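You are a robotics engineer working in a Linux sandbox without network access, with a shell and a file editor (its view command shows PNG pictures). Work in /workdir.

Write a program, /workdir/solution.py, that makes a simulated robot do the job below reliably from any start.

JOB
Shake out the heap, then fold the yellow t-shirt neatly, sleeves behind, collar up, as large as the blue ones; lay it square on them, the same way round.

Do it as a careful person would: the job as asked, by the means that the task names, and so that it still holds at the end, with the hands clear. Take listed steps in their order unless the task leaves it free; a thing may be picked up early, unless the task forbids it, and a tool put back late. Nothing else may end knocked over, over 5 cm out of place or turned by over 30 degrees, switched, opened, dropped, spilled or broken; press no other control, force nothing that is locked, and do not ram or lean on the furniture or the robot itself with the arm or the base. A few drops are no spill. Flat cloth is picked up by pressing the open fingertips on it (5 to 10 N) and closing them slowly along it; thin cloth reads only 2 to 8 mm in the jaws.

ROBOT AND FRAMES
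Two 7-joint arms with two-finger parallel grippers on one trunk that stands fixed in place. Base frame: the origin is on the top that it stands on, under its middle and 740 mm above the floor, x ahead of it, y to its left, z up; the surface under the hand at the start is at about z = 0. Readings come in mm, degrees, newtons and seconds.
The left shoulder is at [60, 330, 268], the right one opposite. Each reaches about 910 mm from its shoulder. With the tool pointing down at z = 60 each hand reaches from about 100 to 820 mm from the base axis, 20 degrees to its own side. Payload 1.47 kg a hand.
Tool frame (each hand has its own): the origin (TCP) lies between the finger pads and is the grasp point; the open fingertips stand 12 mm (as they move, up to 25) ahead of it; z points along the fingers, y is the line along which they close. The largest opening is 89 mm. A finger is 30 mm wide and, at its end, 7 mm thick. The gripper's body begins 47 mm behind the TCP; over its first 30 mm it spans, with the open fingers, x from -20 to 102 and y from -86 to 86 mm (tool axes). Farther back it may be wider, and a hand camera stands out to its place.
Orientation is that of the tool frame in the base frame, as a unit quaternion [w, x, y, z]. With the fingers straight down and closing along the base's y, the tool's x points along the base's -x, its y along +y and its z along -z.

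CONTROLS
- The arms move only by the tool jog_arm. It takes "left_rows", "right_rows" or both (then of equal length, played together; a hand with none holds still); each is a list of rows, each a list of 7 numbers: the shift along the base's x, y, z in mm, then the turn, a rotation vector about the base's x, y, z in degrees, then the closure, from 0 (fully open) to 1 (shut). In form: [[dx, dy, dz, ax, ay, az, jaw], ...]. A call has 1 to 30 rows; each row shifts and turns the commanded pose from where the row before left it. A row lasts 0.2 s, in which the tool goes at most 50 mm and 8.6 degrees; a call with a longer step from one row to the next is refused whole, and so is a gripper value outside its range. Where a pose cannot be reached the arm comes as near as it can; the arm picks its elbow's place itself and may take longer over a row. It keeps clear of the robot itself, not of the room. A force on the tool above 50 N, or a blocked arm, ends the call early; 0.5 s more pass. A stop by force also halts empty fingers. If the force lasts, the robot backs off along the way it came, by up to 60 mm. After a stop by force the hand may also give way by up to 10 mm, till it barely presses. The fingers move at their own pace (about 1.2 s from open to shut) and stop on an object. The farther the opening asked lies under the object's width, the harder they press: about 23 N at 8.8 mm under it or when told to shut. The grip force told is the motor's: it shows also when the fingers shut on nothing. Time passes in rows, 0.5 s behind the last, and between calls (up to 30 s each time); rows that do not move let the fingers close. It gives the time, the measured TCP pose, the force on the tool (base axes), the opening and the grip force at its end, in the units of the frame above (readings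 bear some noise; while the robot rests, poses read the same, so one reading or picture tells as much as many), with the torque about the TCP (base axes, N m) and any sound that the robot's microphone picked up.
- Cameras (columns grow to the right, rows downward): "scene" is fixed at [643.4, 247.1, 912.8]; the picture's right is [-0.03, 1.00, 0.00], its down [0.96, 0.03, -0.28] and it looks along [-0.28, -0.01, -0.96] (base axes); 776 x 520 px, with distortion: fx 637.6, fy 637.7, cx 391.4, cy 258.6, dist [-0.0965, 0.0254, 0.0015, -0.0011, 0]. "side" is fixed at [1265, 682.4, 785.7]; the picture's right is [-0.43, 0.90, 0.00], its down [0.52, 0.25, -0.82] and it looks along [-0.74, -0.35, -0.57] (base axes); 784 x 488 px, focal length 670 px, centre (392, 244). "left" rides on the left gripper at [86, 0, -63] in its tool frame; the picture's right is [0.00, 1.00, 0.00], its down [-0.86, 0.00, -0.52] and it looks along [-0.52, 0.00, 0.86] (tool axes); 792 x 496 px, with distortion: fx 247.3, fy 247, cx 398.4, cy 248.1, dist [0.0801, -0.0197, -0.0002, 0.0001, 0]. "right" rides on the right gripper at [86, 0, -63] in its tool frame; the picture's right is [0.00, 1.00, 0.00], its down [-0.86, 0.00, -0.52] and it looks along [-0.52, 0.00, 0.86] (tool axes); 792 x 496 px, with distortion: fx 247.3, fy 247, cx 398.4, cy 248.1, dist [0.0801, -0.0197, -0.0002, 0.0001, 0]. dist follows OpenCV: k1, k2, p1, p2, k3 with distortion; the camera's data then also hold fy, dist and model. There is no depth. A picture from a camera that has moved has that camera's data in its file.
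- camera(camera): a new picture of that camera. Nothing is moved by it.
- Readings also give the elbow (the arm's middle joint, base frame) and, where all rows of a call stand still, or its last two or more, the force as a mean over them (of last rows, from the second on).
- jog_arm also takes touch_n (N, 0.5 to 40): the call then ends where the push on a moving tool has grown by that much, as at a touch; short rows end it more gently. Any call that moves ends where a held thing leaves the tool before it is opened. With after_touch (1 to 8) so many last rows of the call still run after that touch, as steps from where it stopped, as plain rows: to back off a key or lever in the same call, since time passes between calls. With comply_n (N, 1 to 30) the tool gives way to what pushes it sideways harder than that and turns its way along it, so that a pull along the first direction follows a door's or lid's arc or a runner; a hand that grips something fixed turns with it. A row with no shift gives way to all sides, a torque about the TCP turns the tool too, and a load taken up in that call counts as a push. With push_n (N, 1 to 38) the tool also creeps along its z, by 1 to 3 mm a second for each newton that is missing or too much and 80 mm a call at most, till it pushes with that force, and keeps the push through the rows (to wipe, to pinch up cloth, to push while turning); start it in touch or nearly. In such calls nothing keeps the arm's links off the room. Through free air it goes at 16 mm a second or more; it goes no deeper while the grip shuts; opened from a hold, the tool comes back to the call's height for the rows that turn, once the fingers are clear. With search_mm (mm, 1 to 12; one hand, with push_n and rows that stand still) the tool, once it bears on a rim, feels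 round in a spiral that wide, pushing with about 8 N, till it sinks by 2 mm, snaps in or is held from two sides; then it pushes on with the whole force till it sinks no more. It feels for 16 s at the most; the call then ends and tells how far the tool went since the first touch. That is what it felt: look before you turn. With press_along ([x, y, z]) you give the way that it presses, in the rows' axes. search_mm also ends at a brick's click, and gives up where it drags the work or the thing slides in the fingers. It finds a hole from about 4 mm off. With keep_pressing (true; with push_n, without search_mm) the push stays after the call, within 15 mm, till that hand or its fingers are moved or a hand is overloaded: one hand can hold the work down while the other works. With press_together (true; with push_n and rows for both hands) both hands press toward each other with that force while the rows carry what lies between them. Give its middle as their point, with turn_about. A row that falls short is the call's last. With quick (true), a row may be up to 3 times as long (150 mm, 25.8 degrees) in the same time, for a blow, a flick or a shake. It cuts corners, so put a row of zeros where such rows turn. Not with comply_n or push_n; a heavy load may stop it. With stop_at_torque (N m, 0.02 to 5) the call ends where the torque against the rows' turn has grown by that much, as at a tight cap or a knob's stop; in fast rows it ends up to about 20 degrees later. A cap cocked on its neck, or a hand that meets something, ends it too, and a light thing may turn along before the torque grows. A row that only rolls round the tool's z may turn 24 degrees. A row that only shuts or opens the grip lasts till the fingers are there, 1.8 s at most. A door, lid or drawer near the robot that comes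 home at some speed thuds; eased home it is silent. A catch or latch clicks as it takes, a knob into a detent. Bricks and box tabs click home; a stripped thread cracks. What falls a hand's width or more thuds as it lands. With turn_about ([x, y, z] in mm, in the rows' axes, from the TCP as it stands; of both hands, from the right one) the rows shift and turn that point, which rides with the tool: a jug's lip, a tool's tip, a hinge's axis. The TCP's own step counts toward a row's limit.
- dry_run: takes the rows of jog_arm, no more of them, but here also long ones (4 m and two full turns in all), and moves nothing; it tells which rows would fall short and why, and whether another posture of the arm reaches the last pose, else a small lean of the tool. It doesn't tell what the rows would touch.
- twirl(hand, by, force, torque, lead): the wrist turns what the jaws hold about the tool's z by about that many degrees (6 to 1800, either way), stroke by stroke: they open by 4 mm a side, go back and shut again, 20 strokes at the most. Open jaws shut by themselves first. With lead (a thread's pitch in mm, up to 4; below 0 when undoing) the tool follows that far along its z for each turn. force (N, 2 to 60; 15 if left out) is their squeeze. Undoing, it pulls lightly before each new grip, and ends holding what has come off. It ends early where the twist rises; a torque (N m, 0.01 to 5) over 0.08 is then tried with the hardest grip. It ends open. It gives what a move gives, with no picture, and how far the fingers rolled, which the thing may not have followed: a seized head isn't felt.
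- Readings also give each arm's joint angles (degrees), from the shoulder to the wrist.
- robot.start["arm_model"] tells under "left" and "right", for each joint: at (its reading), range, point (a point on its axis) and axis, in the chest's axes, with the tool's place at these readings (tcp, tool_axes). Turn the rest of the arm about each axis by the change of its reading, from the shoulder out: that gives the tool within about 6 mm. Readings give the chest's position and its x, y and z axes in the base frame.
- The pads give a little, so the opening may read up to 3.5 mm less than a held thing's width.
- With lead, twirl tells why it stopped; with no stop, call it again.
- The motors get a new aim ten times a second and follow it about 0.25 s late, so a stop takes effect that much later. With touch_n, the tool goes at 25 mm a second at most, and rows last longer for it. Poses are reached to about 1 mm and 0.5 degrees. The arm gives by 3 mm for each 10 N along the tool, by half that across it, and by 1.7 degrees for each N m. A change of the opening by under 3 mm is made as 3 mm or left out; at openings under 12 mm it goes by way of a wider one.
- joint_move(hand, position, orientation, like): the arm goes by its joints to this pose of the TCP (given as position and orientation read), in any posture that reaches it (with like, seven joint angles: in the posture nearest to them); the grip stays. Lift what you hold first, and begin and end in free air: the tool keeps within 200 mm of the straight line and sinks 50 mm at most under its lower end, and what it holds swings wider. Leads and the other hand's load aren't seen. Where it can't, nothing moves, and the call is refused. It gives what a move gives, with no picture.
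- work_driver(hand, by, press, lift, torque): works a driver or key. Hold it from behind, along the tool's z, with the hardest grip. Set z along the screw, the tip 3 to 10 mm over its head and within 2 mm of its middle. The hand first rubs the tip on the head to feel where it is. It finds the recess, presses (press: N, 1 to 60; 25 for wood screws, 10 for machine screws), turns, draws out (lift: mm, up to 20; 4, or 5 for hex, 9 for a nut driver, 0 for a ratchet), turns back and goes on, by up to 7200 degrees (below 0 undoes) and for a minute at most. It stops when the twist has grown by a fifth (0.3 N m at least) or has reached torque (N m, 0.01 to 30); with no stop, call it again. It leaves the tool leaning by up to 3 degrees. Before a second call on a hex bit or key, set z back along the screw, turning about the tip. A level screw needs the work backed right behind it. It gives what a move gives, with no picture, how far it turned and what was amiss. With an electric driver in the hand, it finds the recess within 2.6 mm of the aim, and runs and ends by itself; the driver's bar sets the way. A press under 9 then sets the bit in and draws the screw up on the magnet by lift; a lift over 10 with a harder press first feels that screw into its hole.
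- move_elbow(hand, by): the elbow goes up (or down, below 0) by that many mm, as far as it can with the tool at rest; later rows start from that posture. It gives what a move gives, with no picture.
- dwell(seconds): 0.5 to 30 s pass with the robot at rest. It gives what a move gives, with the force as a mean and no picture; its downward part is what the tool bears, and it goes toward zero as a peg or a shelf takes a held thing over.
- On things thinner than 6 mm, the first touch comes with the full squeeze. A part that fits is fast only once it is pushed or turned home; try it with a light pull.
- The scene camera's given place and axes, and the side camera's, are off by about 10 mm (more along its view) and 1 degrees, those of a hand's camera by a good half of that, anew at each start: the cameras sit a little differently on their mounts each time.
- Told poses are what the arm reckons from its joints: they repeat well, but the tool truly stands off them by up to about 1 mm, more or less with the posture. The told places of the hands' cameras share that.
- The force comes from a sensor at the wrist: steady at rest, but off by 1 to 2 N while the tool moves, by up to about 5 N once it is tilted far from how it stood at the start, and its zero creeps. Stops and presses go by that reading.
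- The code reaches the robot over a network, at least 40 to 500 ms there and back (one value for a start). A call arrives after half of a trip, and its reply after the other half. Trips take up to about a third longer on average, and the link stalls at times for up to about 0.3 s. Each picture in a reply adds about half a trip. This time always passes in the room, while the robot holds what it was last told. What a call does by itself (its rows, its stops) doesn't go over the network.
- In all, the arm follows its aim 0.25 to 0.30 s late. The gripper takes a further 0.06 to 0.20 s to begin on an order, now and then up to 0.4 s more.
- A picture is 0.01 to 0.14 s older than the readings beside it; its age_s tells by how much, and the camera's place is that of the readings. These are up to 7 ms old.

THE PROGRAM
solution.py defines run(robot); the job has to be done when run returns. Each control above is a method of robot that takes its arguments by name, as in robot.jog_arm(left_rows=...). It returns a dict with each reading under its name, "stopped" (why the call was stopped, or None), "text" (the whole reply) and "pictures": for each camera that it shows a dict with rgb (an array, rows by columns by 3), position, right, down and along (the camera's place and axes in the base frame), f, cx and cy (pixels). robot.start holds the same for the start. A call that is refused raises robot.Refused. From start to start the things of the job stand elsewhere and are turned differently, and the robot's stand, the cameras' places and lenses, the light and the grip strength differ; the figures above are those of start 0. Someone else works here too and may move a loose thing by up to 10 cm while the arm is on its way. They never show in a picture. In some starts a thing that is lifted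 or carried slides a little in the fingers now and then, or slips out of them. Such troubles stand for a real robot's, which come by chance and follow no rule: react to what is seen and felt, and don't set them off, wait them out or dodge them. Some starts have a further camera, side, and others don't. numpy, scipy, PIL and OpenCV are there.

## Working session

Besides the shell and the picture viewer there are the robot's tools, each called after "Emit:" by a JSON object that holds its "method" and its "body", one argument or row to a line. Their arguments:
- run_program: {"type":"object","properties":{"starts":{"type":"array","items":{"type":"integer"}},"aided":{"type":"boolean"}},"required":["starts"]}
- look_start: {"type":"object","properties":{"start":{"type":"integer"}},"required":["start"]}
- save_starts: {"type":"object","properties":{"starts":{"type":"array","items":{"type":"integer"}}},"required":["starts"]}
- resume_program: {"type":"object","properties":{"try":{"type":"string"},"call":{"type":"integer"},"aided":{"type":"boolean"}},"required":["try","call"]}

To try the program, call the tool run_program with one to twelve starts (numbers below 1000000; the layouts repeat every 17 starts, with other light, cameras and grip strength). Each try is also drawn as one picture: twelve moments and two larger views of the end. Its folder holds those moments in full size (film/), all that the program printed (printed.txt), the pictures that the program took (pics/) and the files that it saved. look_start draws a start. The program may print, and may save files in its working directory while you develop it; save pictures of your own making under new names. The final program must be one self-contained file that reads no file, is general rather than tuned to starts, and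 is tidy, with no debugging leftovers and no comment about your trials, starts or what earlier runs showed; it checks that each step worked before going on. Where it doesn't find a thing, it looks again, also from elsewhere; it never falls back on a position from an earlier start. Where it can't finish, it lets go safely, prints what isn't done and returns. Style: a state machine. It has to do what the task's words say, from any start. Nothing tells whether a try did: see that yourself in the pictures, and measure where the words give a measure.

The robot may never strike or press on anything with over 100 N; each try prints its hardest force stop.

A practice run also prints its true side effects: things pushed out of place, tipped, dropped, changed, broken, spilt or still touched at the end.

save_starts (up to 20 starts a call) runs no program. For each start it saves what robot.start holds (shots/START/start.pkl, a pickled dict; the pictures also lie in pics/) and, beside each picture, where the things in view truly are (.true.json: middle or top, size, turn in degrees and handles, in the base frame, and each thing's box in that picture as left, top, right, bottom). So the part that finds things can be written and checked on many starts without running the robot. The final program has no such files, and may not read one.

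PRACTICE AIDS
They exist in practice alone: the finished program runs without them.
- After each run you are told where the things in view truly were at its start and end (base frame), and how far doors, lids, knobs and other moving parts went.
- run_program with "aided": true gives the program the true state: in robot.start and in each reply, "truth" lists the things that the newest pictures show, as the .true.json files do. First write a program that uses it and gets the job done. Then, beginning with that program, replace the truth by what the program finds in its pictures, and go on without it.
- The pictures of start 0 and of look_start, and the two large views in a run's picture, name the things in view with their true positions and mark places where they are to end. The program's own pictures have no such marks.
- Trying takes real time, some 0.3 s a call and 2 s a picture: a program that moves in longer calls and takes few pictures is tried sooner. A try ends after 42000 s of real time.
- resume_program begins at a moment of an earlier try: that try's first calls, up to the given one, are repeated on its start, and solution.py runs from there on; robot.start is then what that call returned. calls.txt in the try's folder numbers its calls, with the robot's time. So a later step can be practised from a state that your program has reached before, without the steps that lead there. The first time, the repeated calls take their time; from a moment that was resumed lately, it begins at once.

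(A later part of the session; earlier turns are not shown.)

View /tmp/m.jpg

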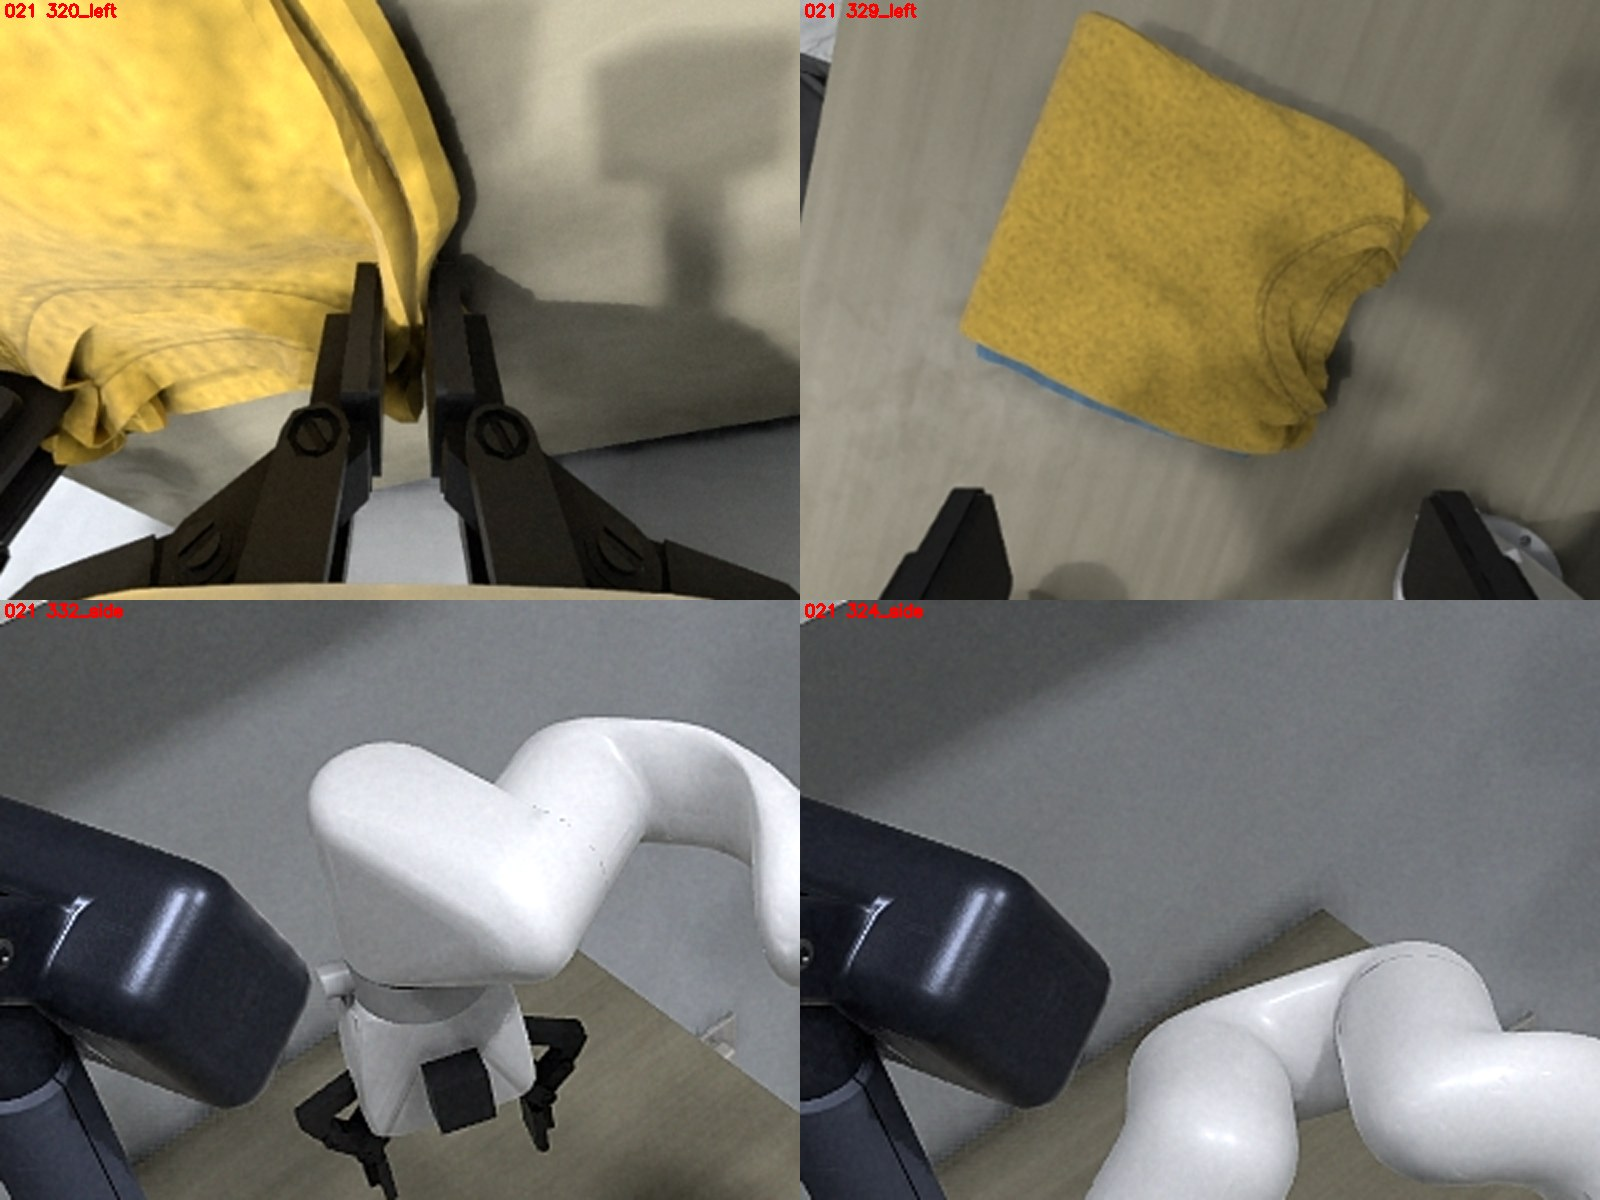

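```bash
cd /workdir && rm q/t03.py && python - <<'E'
import sys; sys.path.insert(0,'dev')
from ed import edit
s=open('src/f_plans.py').read()
a=s.index('    def edge_grips(self'); b=s.index('    def has_room(self')
s=s[:a]+'''    def edge_grips(self, outline, packet):
        """Grips along the upper edge."""
        edges = [packet.at((out, outline.extent(packet.at((out, 0)), packet.up)))
                 for out in np.linspace(-1, 1, 9) * min(packet.size[0] / 2 - 32, 75)]
        return list(filter(None, (self.grip(edge, packet.up, 15) for edge in edges)))

    def shoulder_holds(self, outline, packet):
        """Ways for the hands to take the two corners at the collar."""
        ways = {side: heading(packet.angle - 45 * side) for side in (1, -1)}
        corners = [self.grip(outline.tip(packet.at(packet.size / 2 * (side, 1)), way), way, SHOULDER_DEPTH) for side, way in ways.items()]
        holds = self.handler.hands_for(corners) if all(corners) else []
        return [grips for cost, grips in holds if cost < holds[0][0] + 12 and self.handler.plan(grips, lambda hand, yaw: [])]

    def plan(self, outline, packet):
        """The next move toward the pile."""
        pile, misfit, draw = self.room.pile, self.misfit(packet), self.draw(outline, packet)
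        if draw and self.misfit(draw.goal) < 0.3 * misfit + 12 and misfit < DRAW_UP_TO:
            return draw
        for (short, turn), grips in itertools.product(self.LANDINGS, self.shoulder_holds(outline, packet)):
            goal = Box(pile.origin + short * heading(pile.angle + turn / 2), pile.angle + turn, packet.size)
            if self.misfit(goal) < max(misfit - 20, 20) and self.has_room(goal):
                course = self.handler.plan(grips, functools.partial(self.lift_keys, grips, packet, goal))
                if course and (not short or self.draw(drawn(goal.corners()), goal)):
                    return Move(course, goal, True)
        if draw:
            return draw
        raise NoWay("the arms cannot bring the folded shirt to the pile from there")

'''+s[b:]
a=s.index('    LANDINGS = ('); b=s.index('    def misfit(self')
s=s[:a]+'''    LANDINGS = ((0, 0), (0, 0), (40, 0), (80, 0), (120, 25), (120, -25), (250, 0))      # how short, how much turned

    def __init__(self, handler, size):
        self.handler, self.room, self.size = handler, handler.room, size

'''+s[b:]
open('src/f_plans.py','w').write(s)
edit('src/f_plans.py',("SLANTS = slice(1, 2)\n","DRAW_UP_TO = 300.0\nDRAG = 35.0             # the folded shirt is drawn this far along the pile after it is set down, to straighten it\n"),
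("def lift_keys(self, grips, packet, goal, gate, hand, yaw):","def lift_keys(self, grips, packet, goal, hand, yaw):"),
("        top = hang + max(low, far) + 25\n","        top, gate = hang + max(low, far) + 25, gateway(self.handler.bases, packet.origin, goal.at((0, 60)))\n"),
("key(goal, turn, hang + 20, top, (20, 20, 8, 6)), key(goal, turn, hang + 15, 0.92 * hang + far),","key(goal, turn, hang + DRAG, top, (12, 12, 8, 4)), key(goal, turn, hang + DRAG, 0.88 * hang + far),"),
("key(goal, turn, 0.55 * hang, 0.55 * hang + max(far, near)), key(goal, turn, 0.15 * hang, 0.18 * hang + near + 12)]","key(goal, turn, 0.55 * hang + DRAG, 0.45 * hang + max(far, near)), key(goal, turn, 10 + DRAG, near + 34)]"),
("grips = list(filter(None, self.edge_grips(outline, start)))","grips = self.edge_grips(outline, start)"))
E
export OPENBLAS_NUM_THREADS=1; (python /tmp/t1.py 5 3 9 2 0 1 12 & python /tmp/t1.py 6 10 13 4 8 7 16 11; wait); cat > q/t03.py <<'E'
L=Lab(robot,3,485,-2,39); L.go(most=2); lib.ON_PILE=2; lib.DRAW_UP_TO=300; m=L.carrier.misfit
L.go(most=3); L.body.look('scene')
E
```

```text
5 L2 slant 45 strain 0.4 to [0. 0.] turn 0 6s
6 L2 slant 45 strain 0.9 to [0. 0.] turn 0 5s
3 L2 slant 45 strain 1.9 to [0. 0.] turn 0 4s
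10 L2 slant 45 strain 4.8 to [0. 0.] turn 0 14s
9 L2 slant 45 strain 1.1 to [0. 0.] turn 0 6s
13 L2 slant 45 strain 0.4 to [0. 0.] turn 0 10s
2 L2 slant 45 strain 0.8 to [0. 0.] turn 0 5s
0 L2 slant -45 strain 0.4 to [0. 0.] turn 0 5s
4 L2 slant 45 strain 1.2 to [0. 0.] turn 0 7s
1 L2 slant -45 strain 2.1 to [0. 0.] turn 0 3s
8 L2 slant -45 strain 1.4 to [0. 0.] turn 0 6s
12 L2 slant 45 strain 3.5 to [0. 0.] turn 0 6s
7 L2 slant 45 strain 0.8 to [0. 0.] turn 0 6s
16 L2 slant 45 strain 1.1 to [0. 0.] turn 0 8s
11 L2 slant -45 strain 2.0 to [0. 0.] turn 0 5s
```

```bash
cd /workdir; ls; ls q; cat q/t03.py; cat solution.py | head; wc -l src/*.py; ls runs | tail -8
```

```text
data
dev
pics
q
runs
shots
solution.py
src
start0
done
t03.py
L=Lab(robot,3,485,-2,39); L.go(most=2); lib.ON_PILE=2; lib.DRAW_UP_TO=300; m=L.carrier.misfit
L.go(most=3); L.body.look('scene')
import sys; sys.path.insert(0,'/workdir/dev')
from lab2 import run
   177 src/a_geom.py
   420 src/b_arm.py
   157 src/c_body.py
   304 src/d_sight.py
   402 src/e_moves.py
   499 src/f_plans.py
   165 src/g_eyes.py
   121 src/h_holds.py
   226 src/i_job.py
   155 src/z_weights.py
  2626 total
019_start0
019_start2
019_start3
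019_start5
019_start8
019_start9
020_start3
021_start3
```

```bash
cd /workdir; cat src/i_job.py
```

```text
# ---------------------------------------------------------------- the job

MOST_HANDLINGS, MOST_STEPS = 40, 150
ON_PILE = 16.5          # how far an edge of the folded shirt may end from the pile's
ALL_LAYERS = 2.2        # the least that the jaws read on both layers of an edge


class State(Enum):
    FIND_PILE = "finding the pile of blue shirts"
    INSPECT = "seeing how the yellow shirt lies"
    SHAKE_OUT = "shaking the shirt out"
    FOLD_SIDE = "folding a side in"
    CHECK_SIDES = "checking the folded sides"
    FOLD_HALF = "folding the shirt in half"
    CHECK_PACKET = "checking the folded shirt"
    CARRY = "bringing the folded shirt onto the pile"
    DONE = "done"


# Where the job goes on after a trouble; a state that is not named here is tried again.
AFTER_TROUBLE = {State.SHAKE_OUT: State.INSPECT, State.FOLD_SIDE: State.CHECK_SIDES,
                 State.FOLD_HALF: State.CHECK_SIDES, State.CARRY: State.CHECK_PACKET}


class Job:
    """The state machine. Each state's method gives the next state; each handling is followed by a look."""

    def __init__(self, robot):
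        self.body = Body(robot)
        views = [View(picture) for camera, picture in robot.start["pictures"].items() if camera != "side"]
        self.room = find_room(views, [arm.base for arm in self.body.arms.values()])
        self.handler = Handler(self.body, self.room)
        self.eyes, self.shaker = Eyes(self.handler), Shaker(self.handler)
        self.handlings, self.just_missed = 0, False
        self.size = self.planned_for = self.folder = self.carrier = self.spots = None
        self.expected = self.outline = self.views = self.spread = None      # where the shirt should be; what was seen
        self.frame = self.folds = self.side = self.tries = None             # folds and tries are kept for each side
        self.packet, self.moves = None, 0

    def run(self):
        state = State.FIND_PILE
        try:
            for _ in range(MOST_STEPS):
                print(state.value)
                if state is State.DONE:
                    return
                state = self.step(state)
            raise Unfinished("too many steps have failed")
        except Unfinished as reason:
            self.let_go_safely()
            print(f"Not done: the yellow shirt does not lie folded on the pile. Stopped while {state.value}: {reason}.")

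    def step(self, state):
        try:
            return getattr(self, state.name.lower())()
        except NoWay as trouble:
            return State.INSPECT if state is State.SHAKE_OUT else self.start_over(trouble)
        except (Trouble, self.body.robot.Refused, ValueError, IndexError) as trouble:
            self.report(trouble)
            self.let_go_safely()
            return AFTER_TROUBLE.get(state, state)

    # ---- what the states share

    def report(self, trouble):
        print(f"  {trouble}")

    def let_go_safely(self):
        for _ in range(3):
            with contextlib.suppress(Trouble, self.body.robot.Refused):
                return self.handler.let_go_anywhere()

    def start_over(self, reason):
        self.report(reason)
        if self.folds is not None:
            self.spread, self.folds, self.shaker.hem = Spread(self.outline, 0), None, None
        return State.SHAKE_OUT

    def plan_ahead(self):
        """Work out the spots for folding, anew if the pile has moved."""
        if self.planned_for is None or norm(self.planned_for.corners() - self.room.pile.corners()).max() > 25:
            self.planned_for = self.room.pile
            self.spots = Spots(self.handler, self.folder, self.carrier)

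    def see(self, height, views=None):
        self.outline, self.views = self.eyes.shirt(self.expected, height, views)
        self.expected = self.outline.points

    def take(self, course, height, keys, least=ALL_LAYERS):
        """Go to the course's grips, correct so many of its keys by a look from there, and pinch the cloth."""
        if self.handlings >= MOST_HANDLINGS:
            raise Unfinished(f"the shirt has been handled {MOST_HANDLINGS} times")
        self.handler.approach(course)
        for hand, grip in course.grips.items():
            course.places[hand][:keys] += self.eyes.aim(hand, grip, self.outline, height)
        self.handlings += 1
        self.handler.pinch(course)
        held = self.handler.holding() if self.just_missed else self.handler.holding(least)
        empty = [grip.middle for hand, grip in course.grips.items() if hand not in held]
        self.just_missed, self.shaker.missed = bool(empty), self.shaker.missed + empty if empty else []
        if empty:
            raise Trouble("the jaws have not caught the cloth")

    def lay_down(self, course, speed, lifted=False):
        """What has been lifted stops swinging before it is set down."""
        stages = np.arange(2, course.count - 2)
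        for part in (stages[:-4], stages[-4:]) if lifted else (stages,):
            self.handler.carry(course, part, speed, homeward=lifted and part[0] == 2)
        self.handler.let_go(course)

    # ---- the states

    def find_pile(self):
        self.expected = self.eyes.search(yellowness, 5000, "the yellow shirt")
        self.eyes.find_pile()
        self.size = self.room.pile.size + ROUNDING
        self.folder, self.carrier = Folder(self.handler, self.size), Carrier(self.handler, self.size)
        return State.INSPECT

    def inspect(self):
        self.folds = None
        self.see(4)
        self.spread = spread = Spread(self.outline, 1 + 0.04 * len(self.shaker.used))
        if spread.open:
            spread.face = self.eyes.face(spread.frame)
        if self.shaker.used and self.room.pile.outside(self.outline.rim).min() < 110:
            self.eyes.follow_pile()
        self.plan_ahead()
        if not (self.shaker.used and spread.flat and spread.face > 0):
            return State.SHAKE_OUT
        self.spots.rehearse(spread.frame)
        self.frame, self.folds, self.tries, self.moves = spread.frame, {}, {1: 0, -1: 0}, 0
        return self.next_fold()

    def shake_out(self):
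        choice, laying, course = self.shaker.plan(self.outline, self.spread, self.spots)
        self.take(course, 4, 2 * self.spread.open, 1.0)
        self.shaker.note(choice, laying, course.grips, self.spread.area)
        self.expected = laying.footprint()
        self.handler.carry(course, [1.18, 2, 3, 4], [130, 300, 420, 420])
        self.handler.check_course(course, 4)
        stages = {6: 300, 7: 300, 8: 300, 9: 300}.items()
        if not choice.straight or not self.spread.open:
            if len(course.hands) == 2:
                self.handler.stretch(course, 5)
            stages = [(5, 240), *[(5.45, 600), (5, 600)] * 2, *stages]
        self.handler.carry(course, *zip(*stages))
        self.handler.let_go(course)
        return State.INSPECT

    def next_fold(self):
        """Choose the next fold from the outline: a side that sticks out, else the one in half."""
        for side in [*self.folds, *(side for side in (1, -1) if side not in self.folds)]:
            outs = side_profile(self.outline, self.frame, side)[1]
            line = self.folds.get(side, self.size[0] - self.folds.get(-side, self.size[0] / 2))
            edge = min(np.percentile(outs, 45), line + 20)
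            if side in self.folds and np.sort(outs[3:-3])[2] < line - 32:
                return self.start_over("a side is folded in too far")
            if (outs < edge + 16).all():
                self.folds[side] = edge
                continue
            if self.tries[side] >= 5:
                return self.start_over("a side does not stay folded")
            self.side, self.folds[side] = side, line
            return State.FOLD_SIDE
        right, left = self.folds[1], self.folds[-1]
        if abs(right + left - self.size[0]) > 20 or abs(right - left) > 46:
            return self.start_over("the sides are not folded evenly to the pile's width")
        return State.FOLD_HALF

    def fold_side(self):
        courses = self.folder.side(self.outline, self.frame, self.side, self.folds[self.side], len(self.folds) == 2)
        course = courses[self.tries[self.side] % len(courses)]
        self.take(course, 5, course.count)
        self.tries[self.side] += 1
        self.expected = self.frame.at(pattern(self.folds))
        self.lay_down(course, 200)
        return State.CHECK_SIDES

    def check_sides(self):
        self.see(6)
        moved = Frame(self.outline.centre - 0.52 * LENGTH * self.frame.up, self.frame.angle)
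        points = pattern(self.folds)
        points = points[(points[:, 0] * self.side < 70) & (np.abs(points[:, 0]) < HEM[0] + 5)]
        self.frame = frame = fit_pattern(self.outline, points, [self.frame, moved])
        ends = frame.at([(out, up) for out in (-54, 0, 54) for up in (0, NAPE[1] + abs(out) / 5)])
        if np.abs(self.outline.inside(ends)).max() > 30:
            return State.INSPECT
        return self.next_fold()

    def fold_half(self):
        course, self.packet = self.folder.half(self.outline, self.frame)
        self.take(course, 8, course.count)
        self.expected = ring(self.packet.origin, 190)
        self.lay_down(course, 240)
        return State.CHECK_PACKET

    def check_packet(self):
        views = self.eyes.follow_pile()
        if norm(self.packet.origin - self.room.pile.origin) > 130:
            views = self.eyes.overhead(self.packet.origin)[1]
        self.see(PACKET_HEIGHT, views)
        self.packet = self.outline.box().facing(self.packet.angle)
        misfit, height = self.carrier.misfit(self.packet), self.room.ground(self.packet.origin) + PACKET_HEIGHT
        flaws = packet_flaws(self.outline, self.views, self.packet, self.size, height)
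        draped = self.moves and misfit > 30
        if max(flaws.values()) > (2.5 if draped else 1 + 0.01 * self.handlings):
            self.plan_ahead()
            return self.start_over(f"the folded shirt is not neat: {max(flaws, key=flaws.get)}")
        if misfit < ON_PILE + min(self.moves, 5):
            return State.DONE
        return State.CARRY if self.moves < 8 else self.start_over("the folded shirt does not come to lie on the pile")

    def carry(self):
        move = self.carrier.plan(self.outline, self.packet)
        self.moves += 1
        self.take(move.course, PACKET_HEIGHT, 3)
        self.lay_down(move.course, 260 if move.lifted else 150, move.lifted)
        self.packet, self.expected = move.goal, ring(move.goal.origin, 190)
        return State.CHECK_PACKET


def run(robot):
    Job(robot).run()
```

Emit:
{"method": "resume_program", "body": {
  "try": "019_start3",
  "call": 256,
  "aided": true
}}

```text
start 3: the program ran to its end; ended at 588 s after 63 calls; force stops 0; side effects: none; picture: runs/022_start3/film.png
truly, at the start (base frame, mm): yellow t-shirt middle [177.0, -116.0, 35.0], its own corners (two of the hem, then the upper outer ends) [[100.0, -139.0, 2.0], [167.0, -93.0, 1.0], [227.0, -203.0, 1.0], [95.0, -68.0, 3.0]], the middle of its top edge [282.0, -132.0, 2.0], 18% lying open
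truly, at the end (base frame, mm): yellow t-shirt middle [-272.0, 233.0, 56.0], its own corners (two of the hem, then the upper outer ends) [[-195.0, 341.0, 56.0], [-154.0, 275.0, 58.0], [-277.0, 185.0, 54.0], [-321.0, 250.0, 50.0]], the middle of its top edge [-186.0, 300.0, 48.0], 27% lying open; folded blue t-shirt middle [-262.0, 231.0, 31.0], turned -46.0 degrees; folded blue t-shirt middle [-265.0, 231.0, 10.0], turned -48.0 degrees
 w88.7 f0 r[-99, 236, 117] w88.7 f0
32 jog_arm 4  | think 0.0 real 3/435 t 566.1(+1.4)  l[-245, 389, 153] w88.7 f0 r[-99, 236, 117] w88.7 f0
33 camera side  | think 0.0 real 2/437 t 566.1(+0.0) 
checking the folded shirt
34 joint_move left  | think 0.2 real 5/442 t 568.9(+2.8)  l[-206, 211, 301] w88.7 f1 r[-99, 236, 117] w88.7 f0 dq 3
35 joint_move right  | think 0.0 real 4/447 t 571.1(+2.2)  l[-206, 211, 302] w88.7 f0 r[12, 147, 156] w88.7 f0 dq 7
36 joint_move right  | think 0.0 real 4/450 t 572.8(+1.7)  l[-206, 211, 302] w88.7 f1 r[196, 96, 232] w88.7 f0 dq 6
37 camera left  | think 0.0 real 2/452 t 572.8(+0.0) 
38 camera right  | think 0.0 real 2/453 t 572.8(+0.0) 
39 camera scene  | think 0.0 real 2/455 t 572.8(+0.0) 
40 joint_move right  | think 0.4 real 5/460 t 576.2(+3.4)  l[-206, 211, 302] w88.7 f1 r[440, -9, 293] w88.7 f1 dq 1
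41 camera right  | think 0.0 real 1/462 t 576.2(+0.0) 
42 camera left  | think 0.0 real 2/463 t 576.2(+0.0) 
43 camera scene  | think 0.0 real 2/465 t 576.2(+0.0) 
44 camera scene  | think 0.4 real 3/468 t 576.2(+0.0) 
45 camera left  | think 0.0 real 2/470 t 576.2(+0.0) 
46 camera right  | think 0.0 real 2/471 t 576.2(+0.0) 
47 joint_move left  | think 0.5 real 4/476 t 579.5(+3.3)  l[-208, 180, 220] w88.7 f0 r[440, -9, 293] w88.7 f1 dq 0
48 joint_move right  | think 0.0 real 9/486 t 583.3(+3.8)  l[-208, 180, 220] w88.7 f1 r[-100, 144, 192] w88.7 f0 dq 2
49 camera left  | think 0.0 real 2/487 t 583.3(+0.0) 
50 camera right  | think 0.0 real 2/489 t 583.3(+0.0) 
51 camera scene  | think 0.0 real 2/491 t 583.3(+0.0) 
52 joint_move left  | think 0.7 real 4/495 t 586.0(+2.7)  l[-261, 191, 207] w88.7 f1 r[-100, 144, 192] w88.7 f0 dq 2
53 camera left  | think 0.0 real 1/497 t 586.0(+0.0) 
54 camera right  | think 0.0 real 2/499 t 586.0(+0.0) 
55 camera scene  | think 0.0 real 2/500 t 586.0(+0.0) 
  LENIENT the folded shirt is not neat: sticking out
  PACKET at [-9.   6.4] turn -3.9 size [208.5 231.3] want [213.2 240.5] misfit 14 {'size': 0.46, 'sticking out': 1.44, 'corners': 0.59, 'collar': 0.41} own [-262.4  244.4] 37.3 pile [-261.3  233.4] 41.2 clock 490
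    TRUE {'centre': [-272.0, 233.0, 56.0], 'size': None, 'yaw': None, 'top_z': 78.0, 'neck': [-186.0, 300.0, 48.0], 'corners': [[-127.0, 245.0, 58.0], [-235.0, 387.0, 56.0], [-413.0, 245.0, 58.0], [-292.0, 93.0, 53.0]]} BLUE [-262.0, 231.0, 31.0] 44.0
done
56 camera side  | think 0.8 real 3/504 t 586.0(+0.0) 
57 camera scene  | think 0.0 real 2/506 t 586.0(+0.0) 
END 17:06:54
```

```bash
cd /workdir; cut -c1-260 runs/022_start3/printed.txt | head -60; ls runs/022_start3/pics | tail -30; ls runs/022_start3
```

```text
EXPERIMENT t03.py 16:58:28
clock 16:58:28
room -46.0 523 549
  PILE [-261.3  233.9    0. ] 41.5 [203.2 224.5] 
checking the folded shirt
1 joint_move left  | think 11.8 real 27/39 t 511.8(+14.3)  l[556, 30, 280] w88.7 f1 r[628, -32, 154] w88.3 f0 dq 0
2 joint_move left  | think 0.0 real 4/43 t 513.8(+2.0)  l[365, 39, 146] w88.7 f0 r[628, -31, 154] w88.3 f0 dq 4
3 joint_move left  | think 0.0 real 4/47 t 515.6(+1.8)  l[216, 89, 274] w88.7 f0 r[628, -31, 154] w88.3 f0 dq 2
4 joint_move left  | think 0.0 real 4/51 t 517.5(+1.9)  l[18, 212, 190] w88.7 f1 r[628, -32, 154] w88.3 f0 dq 2
5 joint_move left  | think 0.0 real 5/55 t 519.6(+2.1)  l[-206, 211, 302] w88.7 f1 r[628, -32, 154] w88.3 f0 dq 4
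6 joint_move right  | think 0.0 real 6/61 t 522.0(+2.4)  l[-206, 211, 301] w88.7 f1 r[443, -85, 281] w88.3 f0 dq 4
7 camera left  | think 0.0 real 3/64 t 522.0(+0.0) 
8 camera right  | think 0.0 real 2/66 t 522.0(+0.0) 
9 camera scene  | think 0.0 real 2/68 t 522.0(+0.0) 
10 joint_move right  | think 0.4 real 5/73 t 524.6(+2.6)  l[-206, 211, 301] w88.7 f1 r[427, 16, 301] w88.3 f1 dq 3
11 camera right  | think 0.0 real 2/74 t 524.6(+0.0) 
12 camera left  | think 0.0 real 2/76 t 524.6(+0.0) 
13 camera scene  | think 0.0 real 2/78 t 524.6(+0.0) 
  PACKET at [669.9 406.6] turn -2.8 size [203.2 226.7] want [213.2 240.5] misfit 670 {'size': 0.69, 'sticking out': 0.34, 'corners': 0.2, 'collar': 0.33} own [486.   -2.3] 38.4 pile [-261.3  233.4] 41.2 clock 67
    TRUE {'centre': [479.0, -10.0, 15.0], 'size': None, 'yaw': None, 'top_z': 39.0, 'neck': [562.0, 54.0, 6.0], 'corners': [[640.0, -4.0, 7.0], [514.0, 152.0, 12.0], [334.0, -1.0, 13.0], [458.0, -150.0, 6.0]]} BLUE [-262.0, 231.0, 31.0] 44.0
bringing the folded shirt onto the pile
  TAKE 14 keys strain 3.0 cost 10 l[512, 125, 12]>[-242, 345, 64] lean 9 r[610, 0, 13]>[-154, 243, 66] lean 12
REFUSED joint_move it found no way there; nothing moved
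14 joint_move left  | think 0.0 real 3/100 t 532.6(+8.0)  l[-97, 209, 198] w88.7 f0 r[427, 16, 301] w88.3 f0 dq 2
REFUSED joint_move it found no way there; nothing moved
15 joint_move left  | think 0.0 real 2/103 t 533.8(+1.2)  l[-36, 225, 169] w88.7 f1 r[427, 16, 301] w88.3 f1 dq 2
REFUSED joint_move it found no way there; nothing moved
REFUSED joint_move it found no way there; nothing moved
16 jog_arm 1  | think 0.0 real 2/105 t 535.2(+1.4)  l[-6, 238, 162] w88.7 f1 r[427, 16, 301] w88.3 f1
REFUSED joint_move it found no way there; nothing moved
17 jog_arm 1  | think 0.0 real 2/107 t 536.2(+1.0)  l[-6, 238, 163] w88.7 f0 r[427, 16, 301] w88.3 f1
18 joint_move left  | think 0.0 real 3/111 t 538.0(+1.8)  l[194, 205, 174] w88.7 f1 r[427, 16, 301] w88.3 f0 dq 0
19 joint_move left  | think 0.0 real 4/115 t 540.0(+2.0)  l[336, 206, 197] w88.7 f0 r[427, 16, 301] w88.3 f1 dq 2
20 joint_move left  | think 0.0 real 5/120 t 542.8(+2.8)  l[506, 130, 143] w88.7 f0 r[427, 16, 301] w88.3 f0 dq 5
21 joint_move right  | think 0.0 real 5/125 t 545.5(+2.7)  l[506, 130, 143] w88.7 f0 r[614, -4, 143] w88.3 f0 dq 2
  DRY every row is in reach
22 camera left  | think 0.0 real 2/128 t 545.5(+0.0) 
  AIM left [-7.5  3. ] 0s
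23 camera right  | think 0.3 real 2/130 t 545.5(+0.0) 
  AIM right [ 1.5 -4.5] 0s
24 jog_arm 4  | think 0.4 real 11/142 t 548.2(+2.7)  l[501, 130, 39] w56.0 f0 r[616, -10, 40] w56.4 f0
25 jog_arm 4 push | think 0.0 real 45/187 t 550.2(+2.0)  l[503, 108, 34] w16.3 f1 r[594, -12, 34] w16.7 f3
  PINCH l w16.3 z10 r w16.7 z9 0s
26 camera left  | think 0.0 real 5/192 t 550.2(+0.0) 
27 jog_arm 26  | think 0.0 real 128/320 t 557.1(+6.9)  l[-415, 199, 290] w6.5 f0 r[-311, 100, 278] w6.5 f1
28 jog_arm 9  | think 0.0 real 66/386 t 560.3(+3.2)  l[-249, 349, 86] w6.5 f1 r[-141, 238, 86] w6.5 f0
29 camera side  | think 0.0 real 4/390 t 560.3(+0.0) 
30 jog_arm 7  | think 0.0 real 40/430 t 563.2(+2.9) stopped in row 7 (left hand): the arm was blocked (upper arm on something outside); the commanded pose is now the measured one l[-245, 389, 112] w88.7 f0 r[-99, 236, 117] w88.7 f0
  TROUBLE Trouble('the move was stopped: stopped in row 7 (left hand): the arm was blocked (upper arm on something outside); the commanded pose is now the measured one')
31 jog_arm 4  | think 0.0 real 3/432 t 564.7(+1.5)  l[-245, 389, 115] w88.7 f0 r[-99, 236, 117] w88.7 f0
32 jog_arm 4  | think 0.0 real 3/435 t 566.1(+1.4)  l[-245, 389, 153] w88.7 f0 r[-99, 236, 117] w88.7 f0
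33 camera side  | think 0.0 real 2/437 t 566.1(+0.0) 
checking the folded shirt
34 joint_move left  | think 0.2 real 5/442 t 568.9(+2.8)  l[-206, 211, 301] w88.7 f1 r[-99, 236, 117] w88.7 f0 dq 3
35 joint_move right  | think 0.0 real 4/447 t 571.1(+2.2)  l[-206, 211, 302] w88.7 f0 r[12, 147, 156] w88.7 f0 dq 7
36 joint_move right  | think 0.0 real 4/450 t 572.8(+1.7)  l[-206, 211, 302] w88.7 f1 r[196, 96, 232] w88.7 f0 dq 6
37 camera left  | think 0.0 real 2/452 t 572.8(+0.0) 
38 camera right  | think 0.0 real 2/453 t 572.8(+0.0) 
39 camera scene  | think 0.0 real 2/455 t 572.8(+0.0) 
40 joint_move right  | think 0.4 real 5/460 t 576.2(+3.4)  l[-206, 211, 302] w88.7 f1 r[440, -9, 293] w88.7 f1 dq 1
343_scene.json
343_scene.png
345_right.json
345_right.png
346_left.json
346_left.png
347_scene.json
347_scene.png
348_scene.json
348_scene.png
349_left.json
349_left.png
350_right.json
350_right.png
353_left.json
353_left.png
354_right.json
354_right.png
355_scene.json
355_scene.png
357_left.json
357_left.png
358_right.json
358_right.png
359_scene.json
359_scene.png
360_side.json
360_side.png
361_scene.json
361_scene.png
c01.jpg
c02.jpg
calls.txt
film
film.png
log.pkl
pics
printed.txt
seen.pkl
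solution.py
```

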